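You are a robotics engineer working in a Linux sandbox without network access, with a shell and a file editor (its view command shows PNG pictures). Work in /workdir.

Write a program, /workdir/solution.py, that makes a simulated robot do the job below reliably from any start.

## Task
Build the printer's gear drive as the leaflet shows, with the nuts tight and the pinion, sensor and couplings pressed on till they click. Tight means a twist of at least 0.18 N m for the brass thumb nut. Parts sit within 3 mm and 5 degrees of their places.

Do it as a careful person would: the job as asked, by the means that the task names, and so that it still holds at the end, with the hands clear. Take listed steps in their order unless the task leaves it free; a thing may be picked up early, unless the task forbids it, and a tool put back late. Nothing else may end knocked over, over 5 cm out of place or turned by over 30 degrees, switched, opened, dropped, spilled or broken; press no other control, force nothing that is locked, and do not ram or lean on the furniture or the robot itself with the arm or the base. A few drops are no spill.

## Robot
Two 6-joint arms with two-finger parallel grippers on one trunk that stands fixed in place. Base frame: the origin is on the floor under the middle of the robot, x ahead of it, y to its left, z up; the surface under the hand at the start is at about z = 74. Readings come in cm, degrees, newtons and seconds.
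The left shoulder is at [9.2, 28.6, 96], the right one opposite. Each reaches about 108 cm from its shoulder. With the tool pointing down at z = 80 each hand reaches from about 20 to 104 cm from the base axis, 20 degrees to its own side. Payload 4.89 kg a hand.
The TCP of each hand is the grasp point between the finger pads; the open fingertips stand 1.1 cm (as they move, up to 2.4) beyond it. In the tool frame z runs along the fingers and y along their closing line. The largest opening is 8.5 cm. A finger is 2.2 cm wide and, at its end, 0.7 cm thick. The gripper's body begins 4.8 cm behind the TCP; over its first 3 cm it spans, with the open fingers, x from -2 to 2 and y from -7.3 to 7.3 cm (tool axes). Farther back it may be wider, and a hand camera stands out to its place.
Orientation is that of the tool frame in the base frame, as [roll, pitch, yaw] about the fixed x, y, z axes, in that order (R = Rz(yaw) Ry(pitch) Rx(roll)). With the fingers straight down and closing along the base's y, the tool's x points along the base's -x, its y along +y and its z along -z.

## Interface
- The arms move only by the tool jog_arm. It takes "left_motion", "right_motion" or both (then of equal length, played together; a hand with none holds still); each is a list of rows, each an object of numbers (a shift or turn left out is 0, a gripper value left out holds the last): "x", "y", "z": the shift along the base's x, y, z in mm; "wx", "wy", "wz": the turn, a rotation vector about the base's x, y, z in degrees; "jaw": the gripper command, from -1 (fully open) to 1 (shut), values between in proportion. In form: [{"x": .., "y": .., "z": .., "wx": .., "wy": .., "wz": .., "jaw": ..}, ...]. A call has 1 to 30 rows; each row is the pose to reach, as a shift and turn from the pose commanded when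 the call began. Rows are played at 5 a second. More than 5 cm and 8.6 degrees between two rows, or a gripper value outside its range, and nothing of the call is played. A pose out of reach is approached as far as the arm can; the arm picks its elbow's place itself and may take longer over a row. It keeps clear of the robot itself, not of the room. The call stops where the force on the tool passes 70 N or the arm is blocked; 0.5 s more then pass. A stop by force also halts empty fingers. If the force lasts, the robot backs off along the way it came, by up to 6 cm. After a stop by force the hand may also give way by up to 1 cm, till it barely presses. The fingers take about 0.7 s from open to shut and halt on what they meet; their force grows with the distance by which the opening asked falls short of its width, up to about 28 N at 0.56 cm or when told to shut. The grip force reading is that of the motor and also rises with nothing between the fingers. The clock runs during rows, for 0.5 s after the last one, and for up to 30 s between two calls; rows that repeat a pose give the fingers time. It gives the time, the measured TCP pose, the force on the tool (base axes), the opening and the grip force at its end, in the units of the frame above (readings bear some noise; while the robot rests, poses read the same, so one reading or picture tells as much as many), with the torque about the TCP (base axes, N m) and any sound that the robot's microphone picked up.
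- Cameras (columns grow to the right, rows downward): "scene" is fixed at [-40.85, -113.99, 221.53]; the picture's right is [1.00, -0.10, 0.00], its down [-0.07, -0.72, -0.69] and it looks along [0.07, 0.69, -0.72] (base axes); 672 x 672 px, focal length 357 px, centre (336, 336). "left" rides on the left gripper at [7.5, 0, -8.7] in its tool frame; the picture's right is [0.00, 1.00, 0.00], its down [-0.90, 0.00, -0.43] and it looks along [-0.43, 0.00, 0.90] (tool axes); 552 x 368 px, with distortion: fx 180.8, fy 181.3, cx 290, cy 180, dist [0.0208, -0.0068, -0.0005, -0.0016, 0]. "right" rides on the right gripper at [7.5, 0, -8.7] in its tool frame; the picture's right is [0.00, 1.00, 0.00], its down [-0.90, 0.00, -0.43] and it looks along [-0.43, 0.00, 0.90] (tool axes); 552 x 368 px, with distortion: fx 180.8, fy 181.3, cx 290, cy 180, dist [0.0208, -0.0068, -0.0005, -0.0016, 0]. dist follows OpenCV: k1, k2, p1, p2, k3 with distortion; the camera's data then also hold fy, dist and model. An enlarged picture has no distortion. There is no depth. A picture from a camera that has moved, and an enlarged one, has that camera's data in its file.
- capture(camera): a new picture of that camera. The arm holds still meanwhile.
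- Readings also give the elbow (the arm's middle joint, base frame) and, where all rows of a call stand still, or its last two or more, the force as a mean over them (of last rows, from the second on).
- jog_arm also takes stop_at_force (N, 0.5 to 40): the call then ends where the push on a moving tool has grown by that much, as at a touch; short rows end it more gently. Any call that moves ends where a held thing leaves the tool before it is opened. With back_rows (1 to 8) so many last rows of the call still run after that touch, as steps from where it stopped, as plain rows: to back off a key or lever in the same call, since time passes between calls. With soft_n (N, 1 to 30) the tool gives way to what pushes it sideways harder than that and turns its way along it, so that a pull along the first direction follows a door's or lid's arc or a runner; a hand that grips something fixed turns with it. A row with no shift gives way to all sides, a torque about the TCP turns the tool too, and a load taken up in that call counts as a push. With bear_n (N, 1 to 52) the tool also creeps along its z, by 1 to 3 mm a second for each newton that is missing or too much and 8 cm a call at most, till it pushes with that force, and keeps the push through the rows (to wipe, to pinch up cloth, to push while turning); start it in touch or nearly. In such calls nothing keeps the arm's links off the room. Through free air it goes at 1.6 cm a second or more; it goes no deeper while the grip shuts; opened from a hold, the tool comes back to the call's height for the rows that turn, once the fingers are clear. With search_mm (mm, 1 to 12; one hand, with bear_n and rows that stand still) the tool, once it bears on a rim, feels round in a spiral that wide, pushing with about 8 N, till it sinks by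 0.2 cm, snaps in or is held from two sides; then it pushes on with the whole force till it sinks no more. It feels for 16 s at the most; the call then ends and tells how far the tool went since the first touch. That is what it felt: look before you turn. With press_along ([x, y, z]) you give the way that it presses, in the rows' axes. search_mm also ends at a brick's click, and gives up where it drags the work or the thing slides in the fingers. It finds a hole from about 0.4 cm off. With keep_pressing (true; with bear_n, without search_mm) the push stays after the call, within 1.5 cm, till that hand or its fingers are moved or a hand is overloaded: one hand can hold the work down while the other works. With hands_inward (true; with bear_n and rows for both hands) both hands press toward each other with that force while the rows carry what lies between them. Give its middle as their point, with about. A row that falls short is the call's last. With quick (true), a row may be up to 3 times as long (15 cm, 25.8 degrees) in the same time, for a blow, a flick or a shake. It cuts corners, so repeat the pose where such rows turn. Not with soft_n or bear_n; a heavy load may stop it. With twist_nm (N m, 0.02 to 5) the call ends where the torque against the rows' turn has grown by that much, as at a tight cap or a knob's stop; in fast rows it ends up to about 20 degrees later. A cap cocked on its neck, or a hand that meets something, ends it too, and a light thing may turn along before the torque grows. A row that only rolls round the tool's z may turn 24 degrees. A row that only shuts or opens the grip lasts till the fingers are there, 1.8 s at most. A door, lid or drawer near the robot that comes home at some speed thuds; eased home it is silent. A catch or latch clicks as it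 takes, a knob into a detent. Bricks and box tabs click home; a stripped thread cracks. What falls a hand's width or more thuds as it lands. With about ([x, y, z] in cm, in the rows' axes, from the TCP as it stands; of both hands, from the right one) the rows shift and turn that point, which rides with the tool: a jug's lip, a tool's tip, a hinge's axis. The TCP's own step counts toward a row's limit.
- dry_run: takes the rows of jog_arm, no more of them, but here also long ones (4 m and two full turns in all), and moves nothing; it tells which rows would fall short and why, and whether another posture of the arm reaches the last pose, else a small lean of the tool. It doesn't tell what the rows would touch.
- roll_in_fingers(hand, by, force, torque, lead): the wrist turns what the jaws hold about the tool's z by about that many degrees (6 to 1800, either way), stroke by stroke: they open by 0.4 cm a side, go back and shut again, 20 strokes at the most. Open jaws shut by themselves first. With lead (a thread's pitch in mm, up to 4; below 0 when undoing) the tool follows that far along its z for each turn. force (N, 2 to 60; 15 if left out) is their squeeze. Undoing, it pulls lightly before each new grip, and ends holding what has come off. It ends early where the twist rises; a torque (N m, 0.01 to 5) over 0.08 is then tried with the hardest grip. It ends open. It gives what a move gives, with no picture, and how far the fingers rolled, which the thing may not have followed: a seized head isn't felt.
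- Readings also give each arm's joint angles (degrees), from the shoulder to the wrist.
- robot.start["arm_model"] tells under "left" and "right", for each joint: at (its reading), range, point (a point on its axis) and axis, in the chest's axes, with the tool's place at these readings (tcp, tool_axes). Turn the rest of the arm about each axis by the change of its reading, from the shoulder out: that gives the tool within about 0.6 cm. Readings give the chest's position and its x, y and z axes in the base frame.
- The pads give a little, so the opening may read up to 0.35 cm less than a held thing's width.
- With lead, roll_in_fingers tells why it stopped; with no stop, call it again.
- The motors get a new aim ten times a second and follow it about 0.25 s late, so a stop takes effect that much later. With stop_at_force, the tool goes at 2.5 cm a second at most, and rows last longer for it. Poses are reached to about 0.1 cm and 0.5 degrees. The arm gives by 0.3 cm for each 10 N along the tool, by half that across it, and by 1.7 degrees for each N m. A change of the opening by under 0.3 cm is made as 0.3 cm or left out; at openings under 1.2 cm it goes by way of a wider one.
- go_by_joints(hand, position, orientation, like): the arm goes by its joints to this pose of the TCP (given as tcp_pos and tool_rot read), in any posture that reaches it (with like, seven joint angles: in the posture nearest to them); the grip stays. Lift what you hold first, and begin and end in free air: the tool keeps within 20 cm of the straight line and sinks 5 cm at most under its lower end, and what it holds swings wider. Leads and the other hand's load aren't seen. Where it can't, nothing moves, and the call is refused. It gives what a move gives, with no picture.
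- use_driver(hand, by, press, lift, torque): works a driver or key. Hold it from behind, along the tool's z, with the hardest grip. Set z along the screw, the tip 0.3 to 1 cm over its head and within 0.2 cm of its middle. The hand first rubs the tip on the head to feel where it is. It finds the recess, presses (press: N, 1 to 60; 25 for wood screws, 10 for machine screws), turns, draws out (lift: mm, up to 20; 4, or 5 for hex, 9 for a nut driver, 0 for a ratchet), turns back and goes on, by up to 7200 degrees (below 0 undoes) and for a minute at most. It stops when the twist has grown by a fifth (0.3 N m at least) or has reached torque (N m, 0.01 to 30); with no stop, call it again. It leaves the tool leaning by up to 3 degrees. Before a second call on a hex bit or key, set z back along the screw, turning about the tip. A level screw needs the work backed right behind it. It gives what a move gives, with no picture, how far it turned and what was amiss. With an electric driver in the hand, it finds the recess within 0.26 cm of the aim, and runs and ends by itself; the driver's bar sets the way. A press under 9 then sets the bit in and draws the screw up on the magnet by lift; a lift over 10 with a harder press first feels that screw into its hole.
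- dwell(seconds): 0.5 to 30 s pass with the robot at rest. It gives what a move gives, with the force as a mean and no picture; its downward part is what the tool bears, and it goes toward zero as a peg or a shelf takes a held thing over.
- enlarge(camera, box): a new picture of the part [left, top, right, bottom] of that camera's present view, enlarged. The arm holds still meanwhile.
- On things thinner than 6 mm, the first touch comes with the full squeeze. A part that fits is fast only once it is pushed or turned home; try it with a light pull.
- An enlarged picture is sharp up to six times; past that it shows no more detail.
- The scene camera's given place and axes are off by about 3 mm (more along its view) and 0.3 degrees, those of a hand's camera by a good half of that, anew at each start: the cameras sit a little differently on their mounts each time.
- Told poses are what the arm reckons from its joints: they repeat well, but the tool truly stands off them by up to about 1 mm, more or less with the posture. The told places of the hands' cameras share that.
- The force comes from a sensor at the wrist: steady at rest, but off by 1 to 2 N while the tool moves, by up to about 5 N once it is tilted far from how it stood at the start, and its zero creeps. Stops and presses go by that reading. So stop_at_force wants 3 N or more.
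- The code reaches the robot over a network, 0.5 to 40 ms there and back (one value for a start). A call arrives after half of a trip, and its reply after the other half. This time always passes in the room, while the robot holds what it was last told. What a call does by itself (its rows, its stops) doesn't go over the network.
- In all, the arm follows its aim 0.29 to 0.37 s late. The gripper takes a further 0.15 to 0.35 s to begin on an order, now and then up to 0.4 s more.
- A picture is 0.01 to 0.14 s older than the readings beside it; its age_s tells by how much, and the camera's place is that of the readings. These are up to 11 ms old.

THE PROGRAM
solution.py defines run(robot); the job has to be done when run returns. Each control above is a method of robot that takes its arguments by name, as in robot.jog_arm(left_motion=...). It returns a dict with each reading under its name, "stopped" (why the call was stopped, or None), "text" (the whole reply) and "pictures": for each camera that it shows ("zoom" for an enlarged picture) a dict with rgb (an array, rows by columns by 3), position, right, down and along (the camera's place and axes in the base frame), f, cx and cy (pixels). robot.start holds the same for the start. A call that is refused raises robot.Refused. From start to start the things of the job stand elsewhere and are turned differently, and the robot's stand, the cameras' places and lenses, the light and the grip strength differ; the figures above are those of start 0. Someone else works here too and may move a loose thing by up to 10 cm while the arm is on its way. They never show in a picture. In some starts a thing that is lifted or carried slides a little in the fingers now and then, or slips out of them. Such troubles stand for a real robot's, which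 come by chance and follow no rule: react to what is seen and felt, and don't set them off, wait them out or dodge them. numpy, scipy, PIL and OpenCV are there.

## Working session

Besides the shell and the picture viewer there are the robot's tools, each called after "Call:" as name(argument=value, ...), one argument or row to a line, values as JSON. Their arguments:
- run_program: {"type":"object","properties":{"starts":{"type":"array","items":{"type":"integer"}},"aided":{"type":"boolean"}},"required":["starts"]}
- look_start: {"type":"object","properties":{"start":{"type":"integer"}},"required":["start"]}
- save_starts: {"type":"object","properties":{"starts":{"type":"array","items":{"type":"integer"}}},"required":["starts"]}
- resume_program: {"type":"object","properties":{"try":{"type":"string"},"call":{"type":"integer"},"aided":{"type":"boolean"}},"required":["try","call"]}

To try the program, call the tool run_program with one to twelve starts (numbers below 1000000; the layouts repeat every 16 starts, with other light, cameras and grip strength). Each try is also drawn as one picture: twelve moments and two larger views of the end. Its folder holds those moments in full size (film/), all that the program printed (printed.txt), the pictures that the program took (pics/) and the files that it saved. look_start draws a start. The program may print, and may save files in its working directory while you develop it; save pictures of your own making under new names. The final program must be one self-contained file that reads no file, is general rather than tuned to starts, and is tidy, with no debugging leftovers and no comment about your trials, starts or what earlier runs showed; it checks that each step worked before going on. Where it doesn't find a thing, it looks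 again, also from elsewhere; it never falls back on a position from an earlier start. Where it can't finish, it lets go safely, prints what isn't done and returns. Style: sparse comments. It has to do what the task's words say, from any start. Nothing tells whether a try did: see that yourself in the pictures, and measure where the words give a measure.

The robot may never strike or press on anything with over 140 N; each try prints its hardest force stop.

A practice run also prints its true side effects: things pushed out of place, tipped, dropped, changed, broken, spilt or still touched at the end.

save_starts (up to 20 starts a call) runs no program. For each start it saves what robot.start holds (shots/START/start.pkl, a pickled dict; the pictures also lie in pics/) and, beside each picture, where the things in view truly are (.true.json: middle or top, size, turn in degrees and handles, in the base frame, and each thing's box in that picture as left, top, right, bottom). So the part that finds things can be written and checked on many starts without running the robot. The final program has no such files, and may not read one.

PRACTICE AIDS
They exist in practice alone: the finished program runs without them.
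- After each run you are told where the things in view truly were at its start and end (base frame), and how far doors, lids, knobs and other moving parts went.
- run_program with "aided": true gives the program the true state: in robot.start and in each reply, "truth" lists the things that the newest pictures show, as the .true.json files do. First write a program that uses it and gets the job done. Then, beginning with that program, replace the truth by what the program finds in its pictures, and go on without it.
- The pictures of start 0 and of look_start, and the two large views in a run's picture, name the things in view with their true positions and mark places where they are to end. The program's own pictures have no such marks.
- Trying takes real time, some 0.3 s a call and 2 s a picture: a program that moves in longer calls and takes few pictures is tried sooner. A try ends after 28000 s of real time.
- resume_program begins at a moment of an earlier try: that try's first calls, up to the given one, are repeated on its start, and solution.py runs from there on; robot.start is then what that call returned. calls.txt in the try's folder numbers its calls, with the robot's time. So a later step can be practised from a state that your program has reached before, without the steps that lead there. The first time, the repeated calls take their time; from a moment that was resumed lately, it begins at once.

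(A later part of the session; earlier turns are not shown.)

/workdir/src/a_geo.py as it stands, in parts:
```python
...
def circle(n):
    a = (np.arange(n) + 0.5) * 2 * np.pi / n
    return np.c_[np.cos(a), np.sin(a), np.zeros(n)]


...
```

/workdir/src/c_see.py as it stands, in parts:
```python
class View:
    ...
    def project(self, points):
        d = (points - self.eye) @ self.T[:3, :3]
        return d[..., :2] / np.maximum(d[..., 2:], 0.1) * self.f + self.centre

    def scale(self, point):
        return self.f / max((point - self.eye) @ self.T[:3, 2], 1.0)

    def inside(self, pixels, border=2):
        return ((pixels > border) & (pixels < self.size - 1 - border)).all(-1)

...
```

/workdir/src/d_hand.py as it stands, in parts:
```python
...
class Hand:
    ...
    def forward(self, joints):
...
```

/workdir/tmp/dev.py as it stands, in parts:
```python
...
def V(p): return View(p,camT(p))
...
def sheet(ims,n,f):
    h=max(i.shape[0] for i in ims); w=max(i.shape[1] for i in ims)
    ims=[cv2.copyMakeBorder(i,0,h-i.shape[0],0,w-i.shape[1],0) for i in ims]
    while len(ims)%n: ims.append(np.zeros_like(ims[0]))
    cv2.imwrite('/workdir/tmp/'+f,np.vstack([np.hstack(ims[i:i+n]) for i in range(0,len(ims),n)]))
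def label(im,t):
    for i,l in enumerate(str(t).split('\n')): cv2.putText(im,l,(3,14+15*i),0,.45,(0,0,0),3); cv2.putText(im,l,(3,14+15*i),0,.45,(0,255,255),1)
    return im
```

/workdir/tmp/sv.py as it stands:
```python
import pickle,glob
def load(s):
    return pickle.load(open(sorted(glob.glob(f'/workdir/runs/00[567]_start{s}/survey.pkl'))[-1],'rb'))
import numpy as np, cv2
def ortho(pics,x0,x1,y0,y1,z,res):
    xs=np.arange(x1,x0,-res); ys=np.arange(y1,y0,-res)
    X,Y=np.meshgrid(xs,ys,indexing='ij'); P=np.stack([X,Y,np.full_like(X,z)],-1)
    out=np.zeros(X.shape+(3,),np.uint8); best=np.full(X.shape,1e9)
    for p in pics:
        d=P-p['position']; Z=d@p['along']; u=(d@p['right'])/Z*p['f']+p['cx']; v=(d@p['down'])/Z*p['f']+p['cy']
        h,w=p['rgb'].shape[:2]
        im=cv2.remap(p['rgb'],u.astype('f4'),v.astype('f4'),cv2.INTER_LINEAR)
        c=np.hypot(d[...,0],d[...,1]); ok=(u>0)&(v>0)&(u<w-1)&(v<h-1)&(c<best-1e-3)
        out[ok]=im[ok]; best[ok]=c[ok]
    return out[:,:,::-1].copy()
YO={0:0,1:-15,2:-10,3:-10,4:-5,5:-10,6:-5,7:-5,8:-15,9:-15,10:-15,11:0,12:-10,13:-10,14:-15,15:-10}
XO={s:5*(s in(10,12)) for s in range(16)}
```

```bash
cd /workdir && f(){ sed "s/\['stopped'.*\] real/real/; s/; the commanded pose is now the measured one//g; s/; the commanded pose now lies on the row's line, as far along as the tool got//g; s/right joints allow a turn about the tool's z of: [^|]*|//" $1 | cut -c1-260; }; f runs/011_start0/printed.txt | head -42; echo; f runs/011_start16/printed.txt | head -32; f runs/011_start32/printed.txt | head -6
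```

```text
/workdir/runs/011_start0
right frame [81.89  8.76 77.22] [-0.11 -0.16 -0.1 ] [0.03 0.05 0.05]
   touch [75.93  1.22 79.39] [ 0.3  0.2 -0. ] F [-0.5 -1.2  1.1] T [ 0.15 -0.08  0.01] w 0.0 20.5 stopped in row 9 (right hand): the force on the tool changed by as much as was asked {}
   touch [69.91  1.17 76.38] [0.  0.1 0. ] F [-0.6 -0.6  1.2] T [ 0.09 -0.09  0.02] w 0.0 20.7 stopped in row 9 (right hand): the force on the tool changed by as much as was asked {}
plate, table [np.float64(76.97), np.float64(73.96)] seen 77.22126995270446
      | time_s: 20.4 | right joints allow a turn about the tool's z of: [150.0, -200.0] real 27
coupling at [ 61.77 -30.25  74.  ] 0.92
   before [ 61.76 -30.32  76.72] [-0. -0.  0.] F [-0.7 -0.1  0.4] T [ 0.04 -0.11  0.03] w 3.28 0.1 None {}
   shut [ 61.76 -30.31  76.72] [-0. -0.  0.] F [-0.6 -0.1  0.6] T [ 0.03 -0.08  0.03] w 1.76 27.6 None {}
   lifted [ 61.79 -30.33  84.81] [-0. -0.  0.] F [-0.8 -0.8 -0.1] T [ 0.12 -0.13 -0.01] w 1.76 27.7 None {}
   in hand [-0.01  0.06  2.72] [-0.04  0.09  2.71] [-0.  0. -1.] 0.86
   search z=3.98 [85.56  4.03 83.66] [ 0.1 -0.5 -0.2] F [ 0.3 -4.2  6.5] T [0.   0.01 0.01] w 1.76 27.2 None {}
      | time_s: 54.0 | right hand out of reach, approached as far as the arm can: row 3 (row 3: joint 3 at its end (1 is at the shoulder); short by 0.0 cm and 0.0 degrees) |  the right tool went since the first touch: [0.25, -0.33, -0.15] real 95
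   bear 10 z=3.98 [85.55  4.05 83.66] [ 0.1 -0.5 -0.2] F [-0.3 -5.2  9.3] T [ 0.02 -0.05  0.01] w 1.76 27.5 None {}
      | time_s: 55.9 | right joints allow a turn about the tool's z of: [150.0, -190.0] real 99
   bear 14 z=3.98 [85.54  4.06 83.66] [ 0.3 -0.7 -0.2] F [ 0.4 -3.7 14.2] T [0.1 0.  0. ] w 1.76 28.4 None {}
      | time_s: 57.8 | right joints allow a turn about the tool's z of: [150.0, -190.0] real 103
   bear 18 z=3.97 [85.53  4.06 83.65] [ 0.4 -0.7 -0.2] F [-0.6 -4.1 17.8] T [0.1  0.01 0.  ] w 1.76 28.0 None {}
      | time_s: 59.6 | right joints allow a turn about the tool's z of: [150.0, -190.0] real 106
   bear 24 z=3.96 [85.52  4.06 83.64] [ 0.5 -0.8 -0.2] F [-2.3 -5.1 24.1] T [0.12 0.03 0.01] w 1.76 28.2 None {}
      | time_s: 61.5 | right joints allow a turn about the tool's z of: [150.0, -190.0] real 111
   bear 30 z=3.64 [85.55  4.05 83.32] [ 0.5 -0.9 -0.2] F [-2.8 -4.8 26.8] T [ 0.1  -0.05  0.03] w 1.76 27.7 None {}
      | time_s: 63.4 | right joints allow a turn about the tool's z of: [150.0, -190.0] real 115
   in hand [-0.04  0.09  2.71] [-0.05  0.12  2.71] [-0.  0. -1.] 0.59
   pull z=3.64 [85.55  4.07 83.32] [ 0.4 -0.7 -0.2] F [-1.5 -4.2 17.8] T [ 0.09 -0.06  0.03] w 1.76 28.0 None {}
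      | time_s: 65.5 | right joints allow a turn about the tool's z of: [150.0, -190.0] real 120
nut at [ 57.81 -24.08  74.  ] 0.95
   before [ 57.81 -24.12  76.9 ] [-0.1  0.1 -0.1] F [ 0.  -1.1  0.5] T [ 0.16 -0.01  0.01] w 4.12 0.2 None {}
   shut [ 57.82 -24.13  76.91] [-0.1  0.1 -0.1] F [ 0.1 -1.3  0.4] T [0.19 0.   0.01] w 2.56 27.6 None {}
   lifted [ 57.84 -24.14  84.89] [-0.1  0.1 -0.1] F [-0.3 -0.4 -1.3] T [ 0.08 -0.05 -0.02] w 2.56 27.9 None {}
   in hand [0.   0.05 2.91] [-0.02  0.1   2.93] [-0.01 -0.   -1.  ] 0.94
   search z=3.71 [77.58 -1.56 83.61] [ 0.1 -0.4  0.1] F [0.7 0.3 0.8] T [0.04 0.04 0.04] w 2.52 27.6 stopped in row 3 (right hand): it sank and bears again, or is held from two sides {}
      | time_s: 90.2 |  the right tool went since the first touch: [0.18, -0.02, -0.7] | stopped in row 3 (right hand): it sank and bears again, or is held from two sides real 165
   spin [77.4  -1.6  83.54] [  -1.2   -0.4 -132.1] F [-6.9 -3.5  2. ] T [0.02 0.02 0.02] w 2.52 27.1 None {}
      | time_s: 92.1 | right joints allow a turn about the tool's z of: [20.0, -320.0] real 169
   open [77.39 -1.6  83.54] [  -1.04   -0.46 -132.3 ] F [-0.3 -1.   0. ] T [ 0.14 -0.07  0.  ] w 3.44 0.0 None {}
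   back [77.6  -1.51 83.54] [  0.84   0.04 131.9 ] F [-0.4 -0.4  0.4] T [ 0.05 -0.08 -0.01] w 3.44 0.0 None {}
   shut [77.52 -1.59 83.57] [  0.95   0.27 132.  ] F [-3.  -2.6  0.8] T [0.   0.05 0.02] w 2.52 27.5 None {}
      | time_s: 98.5 | right joints allow a turn about the tool's z of: [280.0, -60.0] real 177
   in hand [-0.02  0.1   2.93] [-0.14  0.14  2.88] [-0.01 -0.   -1.  ] 0.77
z=3.73
   spin [77.5  -1.49 83.48] [  -0.74   -0.19 -132.2 ] F [-4.6 -1.1  1.1] T [ 0.14 -0.06  0.01] w 2.52 27.6 None {}

/workdir/runs/011_start16
right frame [81.95  8.68 76.79] [-0.03 -0.35  0.04] [-0.02  0.   -0.  ]
   touch [75.88  1.27 79.41] [ 0.  -0.  -0.2] F [-0.9  0.7  0.7] T [-0.16 -0.07  0.01] w 0.0 28.7 stopped in row 8 (right hand): the force on the tool changed by as much as was asked {}
   touch [69.92  1.24 76.41] [ 0.  -0.  -0.2] F [-0.1  0.4  0.2] T [-0.05 -0.03  0.03] w 0.0 28.4 stopped in row 11 (right hand): the force on the tool changed by as much as was asked {}
plate, table [np.float64(76.99), np.float64(73.99)] seen 76.79402689166413
      | time_s: 20.6 | right joints allow a turn about the tool's z of: [150.0, -200.0] real 28
sleeve at [ 75.18 -20.81  74.6 ] 0.92
   before [ 75.22 -20.82  78.22] [-0.   0.1  0.3] F [ 0.4  0.6 -0.3] T [-0.09  0.05  0.02] w 2.88 0.1 None {}
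   shut [ 75.22 -20.82  78.23] [-0.   0.1  0.3] F [ 0.7  0.4 -0.1] T [-0.06  0.08  0.01] w 1.35 38.3 None {}
   lifted [ 75.21 -20.82  86.23] [-0.   0.1  0.3] F [ 0.2  0.2 -0.6] T [-0.05  0.02  0.01] w 1.35 37.7 None {}
   in hand [0.04 0.01 3.63] [-0.   -0.04  3.61] [-0.  0. -1.] 0.87
   search z=-0.02 [77.53 -1.51 80.58] [ 0.3 -0.5  0.4] F [ 1.3  1.1 -0.2] T [-0.11  0.08  0.02] w 1.32 37.5 stopped in row 3 (right hand): it sank and bears again, or is held from two sides {}
      | time_s: 43.1 |  the right tool went since the first touch: [0.03, -0.03, -0.03] | stopped in row 3 (right hand): it sank and bears again, or is held from two sides real 72
sleeve at [ 76.71 -28.42  74.6 ] 0.91
   before [ 76.73 -28.45  78.25] [ 0.1 -0.2 -0.1] F [-0.4  0.7 -0.3] T [-0.11 -0.05  0.01] w 2.92 0.1 None {}
   shut [ 76.73 -28.45  78.25] [ 0.1 -0.2 -0.1] F [-0.3  0.4  0. ] T [-0.08 -0.05  0.01] w 1.4 37.7 None {}
   lifted [ 76.71 -28.44  86.21] [ 0.1 -0.2 -0.1] F [-0.4  0.4 -0.3] T [-0.08 -0.05 -0.01] w 1.4 37.9 None {}
   in hand [0.03 0.02 3.65] [-0.   -0.03  3.63] [-0.01 -0.   -1.  ] 0.88
   search z=-0.02 [86.31 -1.49 80.6 ] [ 1.  -0.1  0.4] F [-0.5  0.5  0.9] T [-0.12 -0.06  0.  ] w 1.35 37.5 stopped in row 3 (right hand): it sank and bears again, or is held from two sides {}
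      | time_s: 67.9 |  the right tool went since the first touch: [-0.03, 0.05, -2.79] | stopped in row 3 (right hand): it sank and bears again, or is held from two sides real 114
cover [ 87.43 -20.79  75.42] [ 0.06 -0.04  0.17] 0.8271910096319052
   shut [ 86.3  -20.77  78.45] [-0.08  0.08 90.4 ] F [-0.3 -0.1 -0.7] T [-0.01  0.   -0.04] w 0.6 36.2 None {}
   lifted [ 86.25 -20.77  87.46] [-0.    0.16 90.5 ] F [ 0.2  0.2 -1.5] T [-0.04  0.04  0.  ] w 0.6 36.9 None {}
cover in hand [0.04 0.   0.06] [-0.24 -0.09  0.16] 0.9463133320427306
   search z=2.85 [80.83  8.67 82.81] [ 0.    0.16 89.9 ] F [ 0.3  0.1 -0.8] T [-0.12  0.04  0.01] w 0.6 36.8 stopped in row 3 (right hand): it sank and bears again, or is held from two sides {}
      | time_s: 88.7 |  the right tool went since the first touch: [0.09, -0.01, -1.44] | stopped in row 3 (right hand): it sank and bears again, or is held from two sides real 155
nut at [ 57.72 -24.2   74.  ] 0.97
   before [ 57.65 -24.23  76.91] [-0.2  0.1 -0.4] F [-0.5  0.3 -0.2] T [-0.05 -0.08  0.02] w 4.08 0.1 None {}
   shut [ 57.76 -24.23  76.92] [-0.1  0.1 -0.4] F [-0.7  0.1  0. ] T [-0.01 -0.13  0.01] w 2.55 36.9 None {}
   lifted [ 57.68 -24.26  84.87] [-0.2  0.1 -0.4] F [-0.4  0.2 -0.8] T [-0.03 -0.07 -0.01] w 2.52 37.8 None {}
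   in hand [0.04 0.03 2.92] [ 0.01 -0.04  2.92] [-0. -0. -1.] 0.96
   search z=3.69 [77.48 -1.48 83.6 ] [ 0.   0.1 -0.5] F [-0.7 -0.6  0.5] T [-0.01 -0.03  0.01] w 2.52 37.9 stopped in row 3 (right hand): it sank and bears again, or is held from two sides {}
/workdir/runs/011_start32
right frame [81.88  8.72 77.12] [ 0.06 -0.23 -0.04] [-0.09  0.05  0.04]
   touch [75.91  1.2  79.41] [-0.1 -0.1  0.1] F [ 0.1 -0.4  0.6] T [0.06 0.06 0.03] w 0.0 25.0 stopped in row 8 (right hand): the force on the tool changed by as much as was asked {}
   touch [69.95  1.2  76.4 ] [-0.   0.1  0.3] F [-0.8 -0.8  1.8] T [ 0.11 -0.06  0.01] w 0.0 28.0 stopped in row 10 (right hand): the force on the tool changed by as much as was asked {}
plate, table [np.float64(76.99), np.float64(73.98)] seen 77.1207227814007
      | time_s: 20.3 | right joints allow a turn about the tool's z of: [150.0, -200.0] real 27
```

```bash
cd /workdir/tmp && ls ../runs/011_start0/pics ../runs/011_start16/pics | grep png | tr '\n' ' '; python3 - <<'EOF'
from dev import *
ims=[]
for s in (0,16):
    fs=sorted(glob.glob(f'../runs/011_start{s}/pics/*zoom.png'))
    for f in (fs[4:8] if s==0 else fs[4:6]+fs[9:11]+fs[-4:]): ims.append(label(cv2.imread(f)[::-1,::-1].copy(),f[-25:]))
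sheet(ims,4,'a.png')
EOF
```

```text
000_left.png 000_right.png 000_scene.png 003_zoom.png 006_zoom.png 020_zoom.png 028_zoom.png 039_zoom.png 044_zoom.png 048_zoom.png 057_zoom.png 066_zoom.png 072_zoom.png 079_zoom.png 085_zoom.png 000_left.png 000_right.png 000_scene.png 004_zoom.png 006_zoom.png 020_zoom.png 028_zoom.png 038_zoom.png 047_zoom.png 055_zoom.png 062_zoom.png 063_zoom.png 073_zoom.png 081_zoom.png 087_zoom.png 091_zoom.png 
```

View /workdir/tmp/a.png

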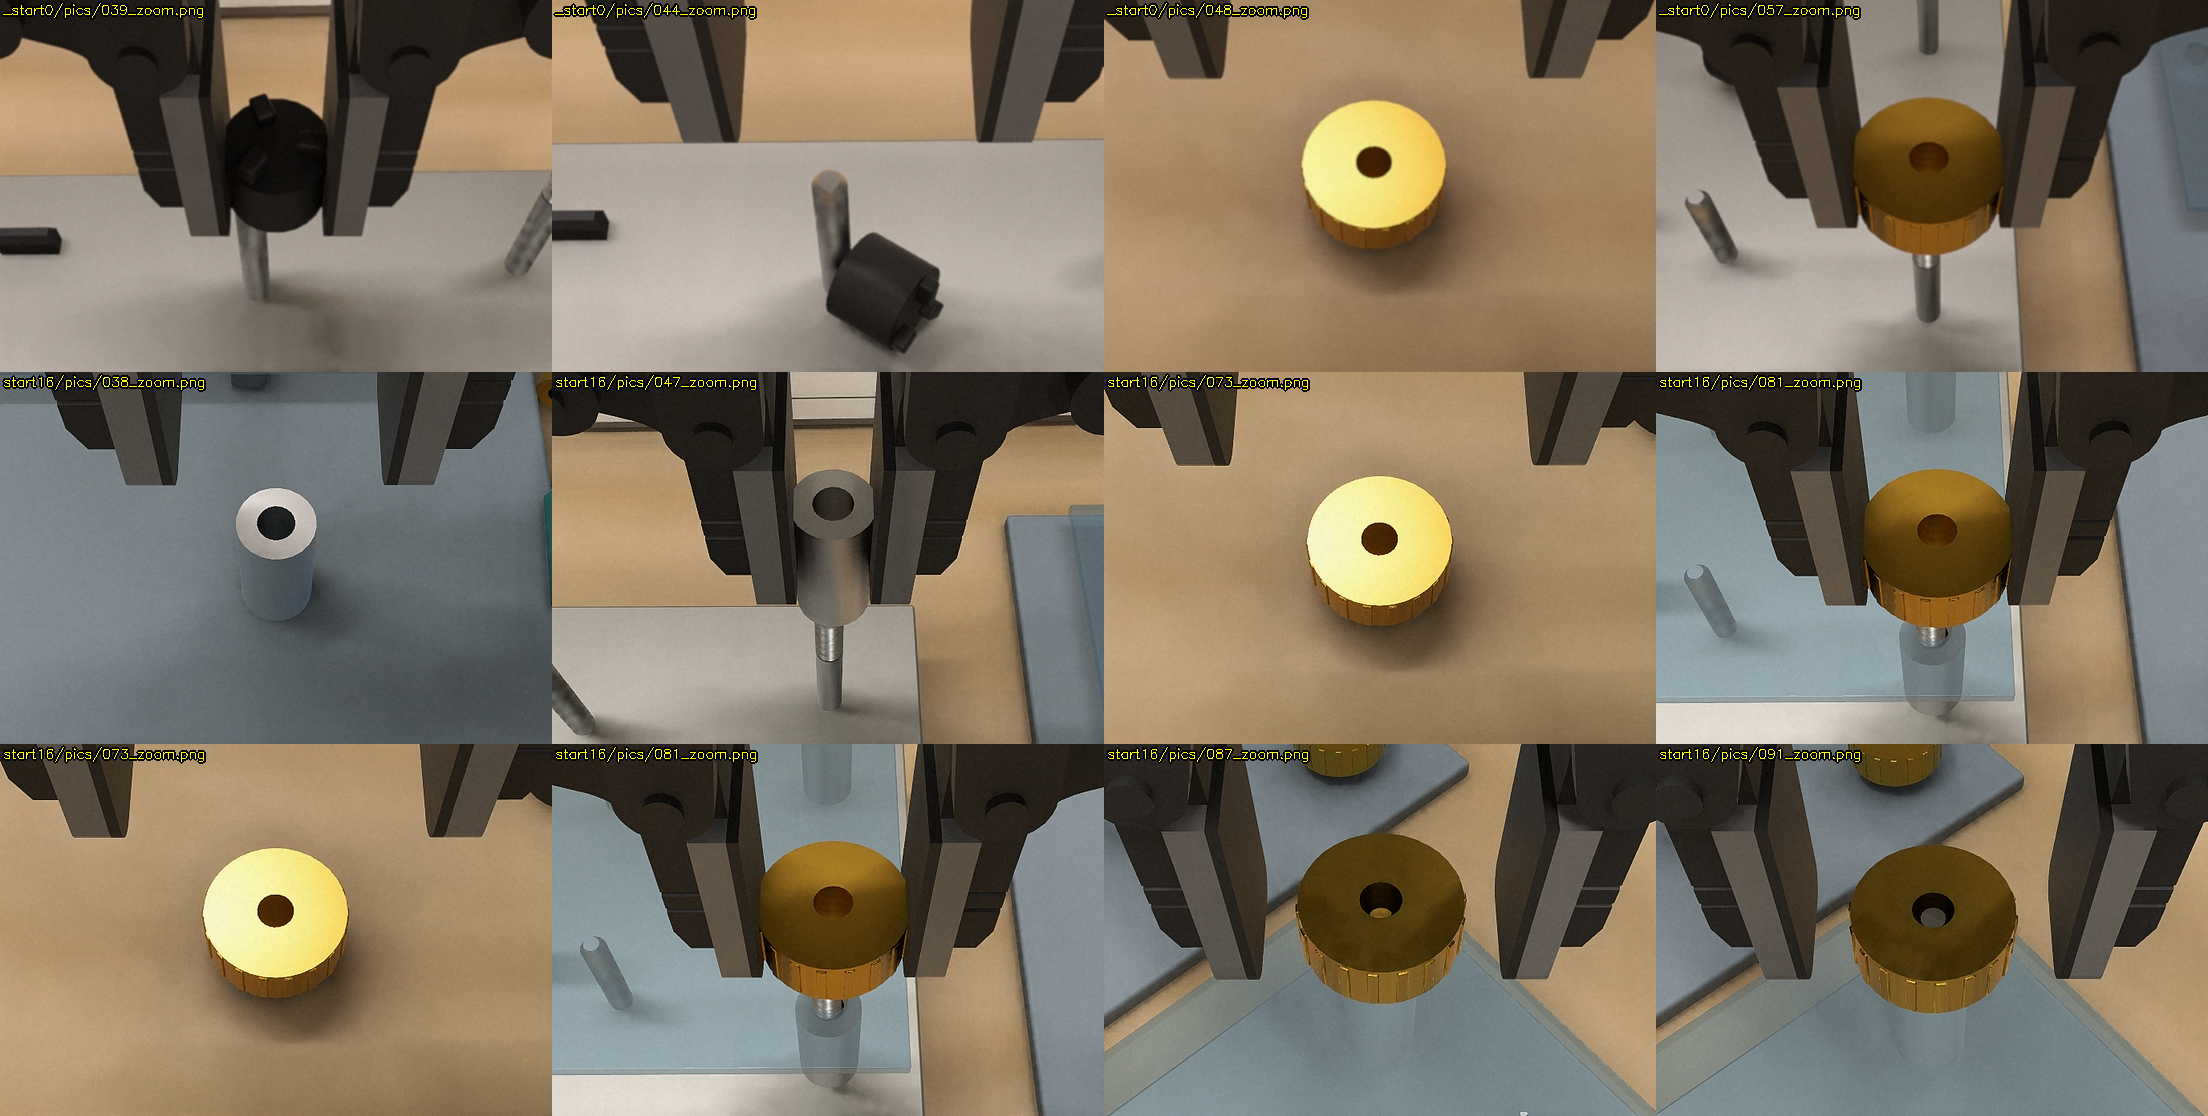

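```bash
cd /workdir
cd tmp; tail -30 ../runs/007_start10/solution.py; python3 - <<'EOF'
from dev import *
from sv import *
ims=[]
for s in (2,10,14):
    o,t=load(s)
    ims.append(label(ortho([p for k in o for p in o[k]['zoom']],46,106,-62,62,74.6,1/12),s))
sheet(ims,1,'a.png')
for k in o: print(k,o[k]['full']['position'],o[k]['full']['along'],[ (round(p['f']),round(p['cx']),round(p['cy'])) for p in o[k]['zoom']])
EOF
```

```text
    return Ro.from_euler("y", -a, degrees=True).as_matrix() @ DOWN

import time
def run(robot):
    L, Rr = Arm(robot, "left"), Arm(robot, "right")
    out = {}; truth = {}
    def note(o):
        t = o.get("truth") or []
        if isinstance(t, dict): t = t.get("things", t)
        for x in t:
            truth[(x["name"], tuple(x["centre"]))] = x
    def view(arm, name, p, boxes):
        arm.go(p, DOWN)
        o = robot.dwell(seconds=0.5)
        o = robot.capture(camera=arm.side); note(o)
        v = dict(full=o["pictures"][arm.side], tcp=o.get(arm.side + "_tcp_pos"), zoom=[])
        for b in boxes:
            o = robot.enlarge(camera=arm.side, box=b); note(o)
            v["zoom"].append(o["pictures"]["zoom"])
        out[name] = v
    quad = [[130, 0, 298, 112], [282, 0, 450, 112], [130, 100, 298, 212], [282, 100, 450, 212]]
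    Rr.go([60, -35, 104])
    view(L, "L0", [86, 38, 100], quad)
    view(L, "L1", [86, 20, 100], quad)
    view(L, "P", [86, 2, 92], quad)
    L.go([60, 35, 104])
    view(Rr, "R0", [86, -18, 100], quad)
    view(Rr, "R1", [84, -36, 100], quad)
    view(Rr, "R2", [66, -28, 100], quad)
    pickle.dump((out, list(truth.values())), open("survey.pkl", "wb"))
L0 [ 78.51  37.88 108.66] [ 0.434 -0.    -0.901] [(604, 524, 592), (600, 26, 590), (603, 525, 265), (599, 26, 265)]
L1 [ 78.47  19.87 108.68] [ 0.434 -0.001 -0.901] [(604, 524, 592), (600, 26, 590), (603, 525, 265), (599, 26, 265)]
P [ 78.58   1.96 100.66] [ 0.433 -0.001 -0.901] [(604, 524, 592), (600, 26, 590), (603, 525, 265), (599, 26, 265)]
R0 [ 78.41 -17.94 108.67] [ 0.431 -0.    -0.902] [(604, 524, 592), (600, 26, 590), (603, 525, 265), (599, 26, 265)]
R1 [ 76.43 -35.97 108.69] [ 0.432 -0.    -0.902] [(604, 524, 592), (600, 26, 590), (603, 525, 265), (599, 26, 265)]
R2 [ 58.54 -27.99 108.7 ] [ 0.432 -0.    -0.902] [(604, 524, 592), (600, 26, 590), (603, 525, 265), (599, 26, 265)]
```

View /workdir/tmp/a.png

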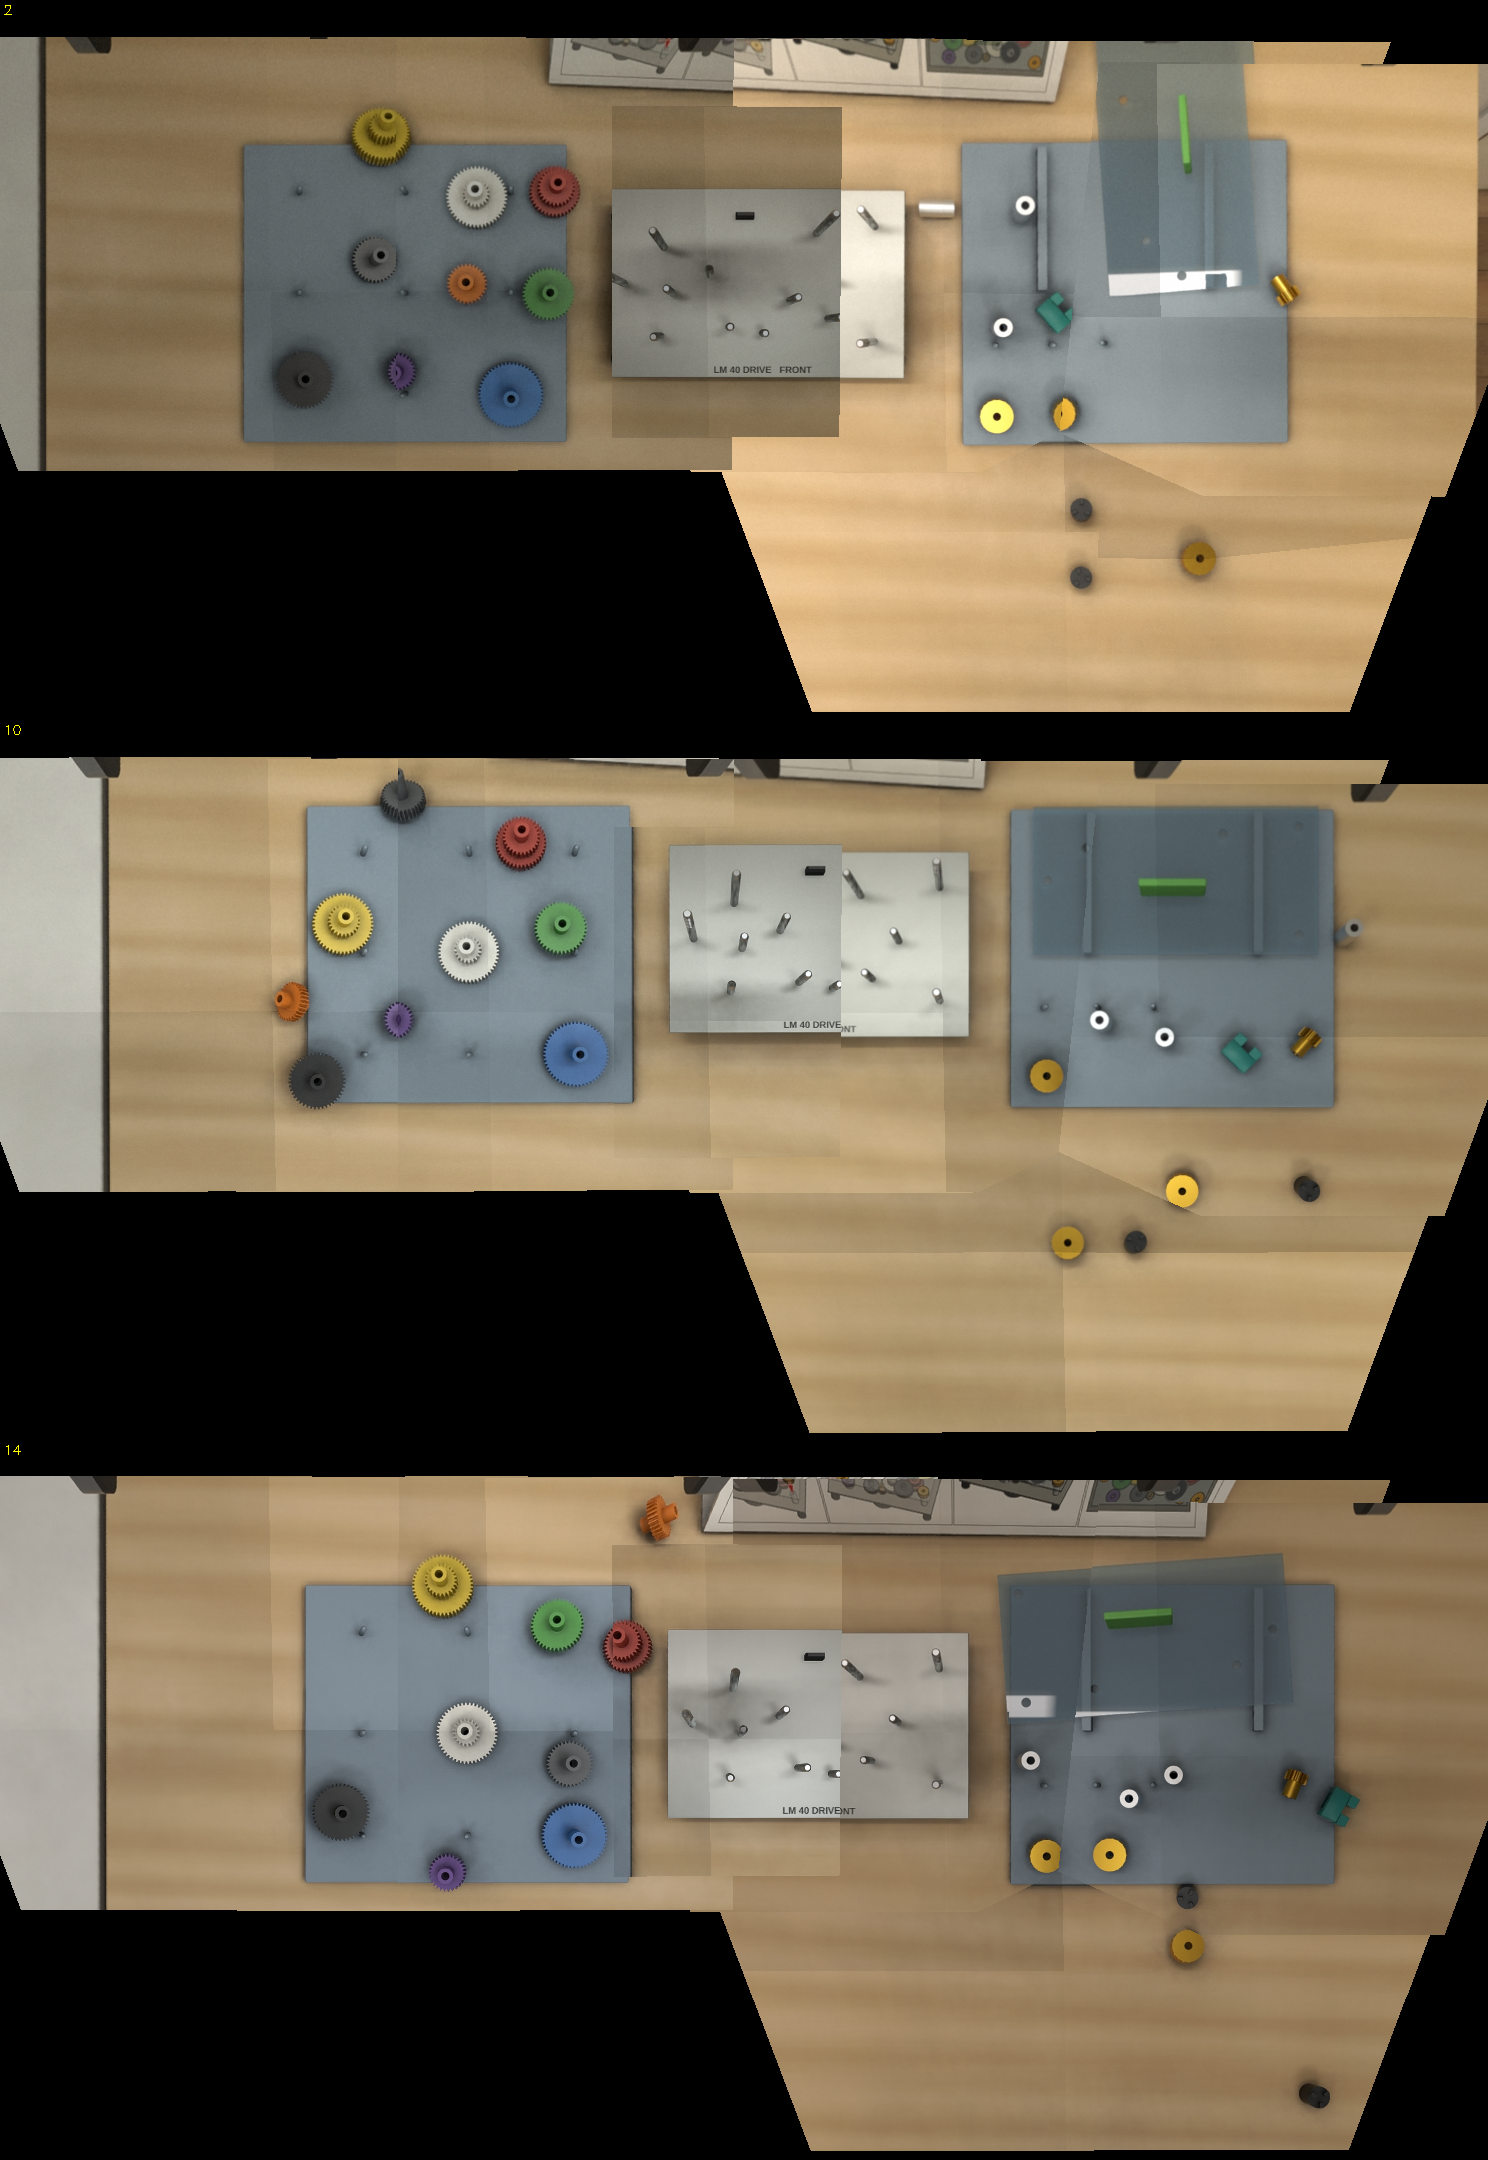

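```bash
cd /workdir/tmp && cat > col.py <<'EOF'
from dev import *
from sv import *
import collections
st=collections.defaultdict(list)
def lc(px):
    px=px.astype(float)+4
    return np.c_[np.log(px[:,0]/px[:,1]),np.log(px[:,2]/px[:,1]),np.log(px.mean(1))]
for s in range(16):
    o,t=load(s); F=np.array([81.9+XO[s],8.7+YO[s],77])
    for k in o:
        vs=[V(p) for p in o[k]['zoom']]
        allpx=np.concatenate([lc(v.rgb[::6,::6].reshape(-1,3)) for v in vs])
        w=allpx[(allpx[:,0]>.1)&(allpx[:,0]<.45)&(allpx[:,1]<-.2)&(allpx[:,1]>-.7)]; wood=np.median(w,0)
        b=allpx[(allpx[:,0]<-.02)&(allpx[:,0]>-.3)&(allpx[:,1]>0)&(allpx[:,1]<.3)]
        st['WOOD'].append(np.r_[wood,s]); st['woodspread'].append(np.r_[w.std(0),s])
        if len(b)>1500: st['board'].append(np.r_[np.median(b,0)-wood,s])
        for v in vs:
            items=[(x['name'],np.array(x['centre']),min(x['size'][:2])*.4) for x in t if max(x['size'])<6]+[('plate',F+[-6,0,0],.8),('plate',F+[4,3,0],.8)]+[('handle',np.array(x['handles'][0]),.25) for x in t if 'handles' in x and 'cover' in x['name']]
            for n,c,r in items:
                q=v.project(c); r=r*v.scale(c)
                if not v.inside(q,r+2): continue
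                yy,xx=np.mgrid[-int(r):int(r)+1,-int(r):int(r)+1]; m=xx**2+yy**2<=r*r
                px=lc(v.rgb[(yy[m]+q[1]).round().astype(int),(xx[m]+q[0]).round().astype(int)])
                st[n].append(np.r_[np.median(px,0)-wood,s])
for n,a in st.items():
    a=np.array(a); print(f'{n:16s}',len(a),' '.join(str(np.percentile(a[:,i],[1,10,50,90,99]).round(2)) for i in range(3)))
pickle.dump(dict(st),open('col.pkl','wb'))
im=np.full((900,1100,3),255,np.uint8)
cols={'WOOD':None,'woodspread':None}
rng=np.random.default_rng(1)
for n,a in st.items():
    if n in cols: continue
    c=tuple(int(x) for x in rng.integers(0,220,3)); a=np.array(a)
    P=np.c_[600+a[:,0]*400,350-a[:,1]*350].astype(int)
    for p in P: cv2.circle(im,tuple(int(x) for x in p),2,c,-1)
    m=np.median(P,0).astype(int); cv2.putText(im,n,(int(m[0])+10,int(m[1])),0,.5,c,1)
cv2.imwrite('a.png',im)
EOF
python3 col.py
```

```text
WOOD             96 [0.12 0.14 0.18 0.22 0.24] [-0.39 -0.33 -0.3  -0.27 -0.25] [4.7  4.83 4.99 5.14 5.19]
woodspread       96 [0.01 0.01 0.02 0.03 0.05] [0.02 0.03 0.03 0.04 0.05] [0.12 0.14 0.18 0.28 0.35]
drum gear        26 [-0.58 -0.58 -0.52 -0.47 -0.46] [0.57 0.59 0.63 0.66 0.67] [-0.42 -0.35 -0.27 -0.21 -0.16]
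bridge gear      26 [-0.16 -0.16 -0.15 -0.13 -0.13] [0.24 0.25 0.26 0.27 0.27] [-1.13 -1.08 -0.99 -0.85 -0.79]
idler gear       31 [-0.17 -0.17 -0.16 -0.15 -0.14] [0.25 0.26 0.27 0.28 0.28] [-0.75 -0.69 -0.53 -0.41 -0.29]
clutch gear      30 [0.03 0.03 0.08 0.1  0.11] [0.63 0.65 0.72 0.75 0.76] [-0.64 -0.53 -0.44 -0.34 -0.28]
step gear        38 [0.36 0.41 0.55 0.63 0.69] [0.1  0.13 0.16 0.21 0.21] [-0.75 -0.56 -0.43 -0.31 -0.24]
plate            99 [-0.16 -0.16 -0.15 -0.14 -0.14] [0.21 0.22 0.23 0.25 0.26] [-0.03  0.05  0.15  0.29  0.36]
reduction gear   30 [-0.02 -0.02 -0.01  0.    0.01] [-0.79 -0.75 -0.62 -0.51 -0.46] [-0.29 -0.2  -0.11 -0.03  0.  ]
relay gear       35 [-0.64 -0.62 -0.56 -0.51 -0.47] [-0.33 -0.3  -0.22 -0.15 -0.12] [-0.6  -0.48 -0.36 -0.27 -0.19]
fuser gear       36 [0.28 0.32 0.37 0.45 0.46] [-0.71 -0.66 -0.4  -0.24 -0.18] [-0.59 -0.49 -0.28 -0.15 -0.11]
board            78 [-0.27 -0.26 -0.25 -0.24 -0.23] [0.31 0.32 0.34 0.35 0.36] [-0.28 -0.24 -0.13 -0.06  0.03]
spacer sleeve    152 [-0.27 -0.24 -0.19 -0.14  0.02] [-0.    0.24  0.3   0.35  0.37] [-0.47 -0.36 -0.11  0.49  0.64]
brass thumb nut  108 [-0.2  -0.18  0.07  0.11  0.15] [-0.93 -0.83 -0.77 -0.19  0.1 ] [-0.74 -0.43 -0.02  0.4   0.49]
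drive coupling   33 [-0.2  -0.17 -0.15 -0.14 -0.06] [0.13 0.25 0.27 0.29 0.31] [-1.41 -1.27 -0.87 -0.67 -0.61]
speed sensor     9 [-1.03 -1.03 -0.89 -0.78 -0.74] [0.22 0.22 0.23 0.25 0.25] [-0.93 -0.71 -0.5  -0.42 -0.3 ]
motor pinion     20 [0.04 0.06 0.11 0.15 0.16] [-1.01 -0.94 -0.81 -0.63 -0.58] [-0.99 -0.8  -0.65 -0.31 -0.26]
handle           36 [-0.65 -0.62 -0.59 -0.54 -0.54] [-0.42 -0.41 -0.34 -0.26 -0.24] [-0.84 -0.7  -0.31 -0.14  0.01]
main gear        26 [-0.15 -0.14 -0.14 -0.13 -0.13] [0.2  0.21 0.22 0.23 0.24] [0.06 0.1  0.19 0.26 0.32]
```

View /workdir/tmp/a.png

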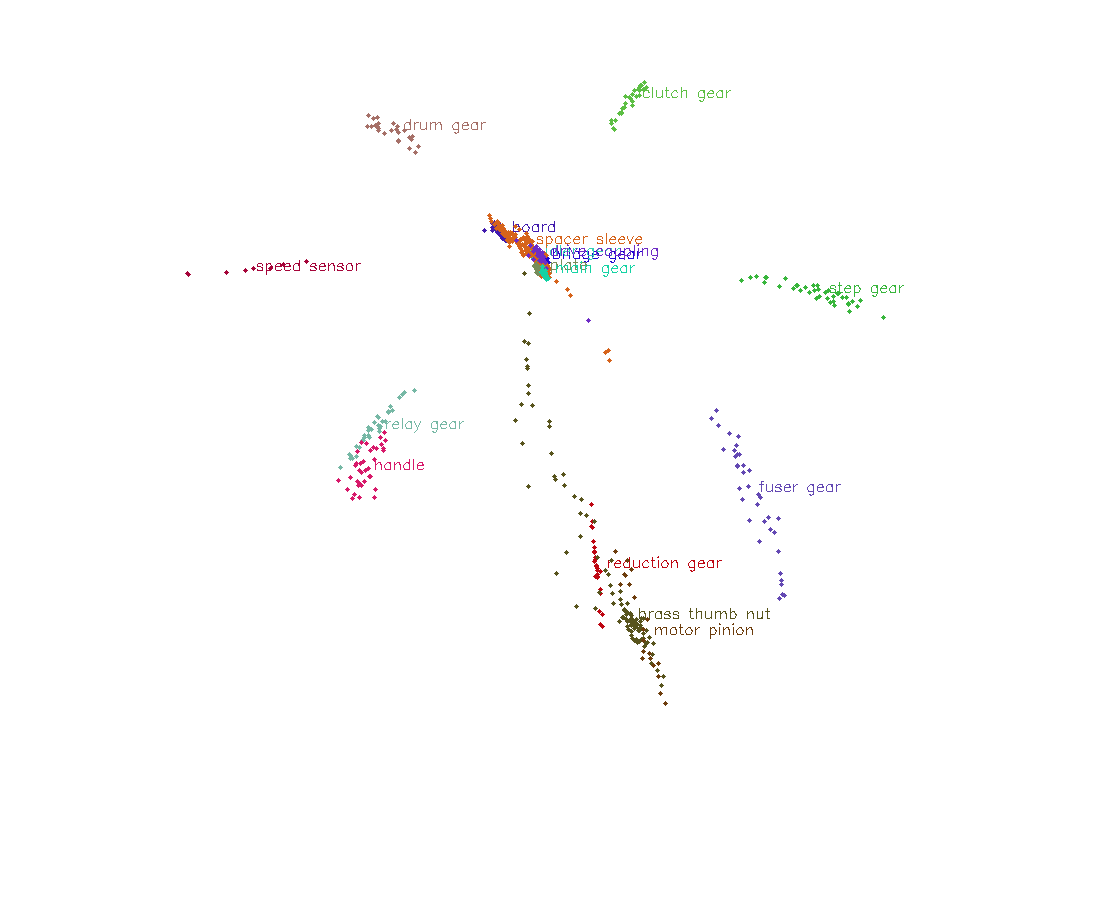

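```bash
cd /workdir/tmp && ls ../shots | head -30 | tr '\n' ' '; python3 - <<'EOF'
from dev import *
st=pickle.load(open('../shots/0/start.pkl','rb'))
print(st.keys())
for side in('left','right'):
    m=st['arm_model'][side]
    for k in m: print(side,k,m[k])
class Rb: start=st
for side in('left','right'):
    h=Hand(Rb,side); T,p,a=h.forward(np.array([0,0,90,90,90,0.])); print(T,p,a,sep='\n')
EOF
```

```text
0 1 10 11 12 13 14 15 2 3 4 5 6 7 8 9 dict_keys(['stopped', 'text', 'time_s', 'left_tcp_pos', 'left_tool_rot', 'left_force', 'left_torque', 'left_width', 'left_grip_force', 'left_joint angles', 'left_elbow', 'right_tcp_pos', 'right_tool_rot', 'right_force', 'right_torque', 'right_width', 'right_grip_force', 'right_joint angles', 'right_elbow', 'chest position', 'chest axes', 'pictures', 'arm_model'])
left at [-13.2, -10.77, 0.0, 109.29, 98.55, 89.98, -13.22]
left range [[-170.0, 170.0], [-95.0, 112.0], [0.0, 0.0], [2.0, 164.0], [-66.0, 273.0], [-170.0, 170.0], [-175.0, 175.0]]
left point [[6.0, 42.0, 0.0], [9.15, 28.56, 0.0], [9.15, 28.56, 0.0], [-1.57, 39.51, 41.75], [36.17, 48.36, 35.94], [39.07, 35.99, 35.94], [48.81, 38.27, 25.95]]
left axis [[0.0, 0.0, -1.0], [-0.2283, 0.9736, 0.0], [0.0, 0.0, 0.0], [-0.2283, 0.9736, 0.0], [0.2283, -0.9736, 0.0], [0.9736, 0.2283, 0.0005], [-0.0005, 0.0002, 1.0]]
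left slides [False, False, False, False, False, False, False]
left tcp [48.82, 38.27, 11.74]
left tool_axes [[-1.0, 0.0003, -0.0005], [0.0003, 1.0, -0.0002], [0.0005, -0.0002, -1.0]]
right at [23.31, 15.89, 0.0, 86.48, 102.39, 90.02, 23.31]
right range [[-170.0, 170.0], [-95.0, 112.0], [0.0, 0.0], [2.0, 164.0], [-66.0, 273.0], [-170.0, 170.0], [-175.0, 175.0]]
right point [[6.0, -42.0, 0.0], [0.54, -29.33, 0.0], [0.54, -29.33, 0.0], [16.41, -36.75, 40.88], [51.57, -21.6, 32.49], [46.55, -9.94, 32.49], [55.74, -5.98, 22.49]]
right axis [[0.0, 0.0, 1.0], [-0.3957, 0.9184, 0.0], [0.0, 0.0, 0.0], [-0.3957, 0.9184, 0.0], [0.3957, -0.9184, 0.0], [-0.9184, -0.3957, -0.0004], [0.0006, -0.0002, -1.0]]
right slides [False, False, False, False, False, False, False]
right tcp [55.75, -5.99, 8.28]
right tool_axes [[-1.0, 0.0, -0.0006], [0.0, 1.0, -0.0002], [0.0006, -0.0002, -1.0]]
[[ -1.     -0.     -0.     55.208]
 [ -0.      1.      0.     28.599]
 [  0.      0.     -1.    114.28 ]
 [  0.      0.      0.      1.   ]]
[[  6.01   42.     95.99 ]
 [  6.008  28.196  95.99 ]
 [  6.013  41.304 138.488]
 [ 45.21   41.302 138.485]
 [ 45.208  28.597 138.485]
 [ 55.206  28.596 128.49 ]]
[[ 0.  0. -1.]
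 [ 0.  1.  0.]
 [ 0.  1.  0.]
 [-0. -1. -0.]
 [ 1. -0. -0.]
 [ 0. -0.  1.]]
[[ -1.     -0.      0.     55.214]
 [ -0.      1.     -0.    -28.607]
 [ -0.     -0.     -1.    114.287]
 [  0.      0.      0.      1.   ]]
[[  6.01  -42.     95.99 ]
 [  6.009 -28.204  95.99 ]
 [  6.01  -41.298 138.495]
 [ 45.204 -41.297 138.501]
 [ 45.208 -28.603 138.501]
 [ 55.211 -28.599 128.497]]
[[ 0.  0.  1.]
 [ 0.  1.  0.]
 [ 0.  1.  0.]
 [-0. -1. -0.]
 [-1.  0. -0.]
 [ 0. -0. -1.]]
```

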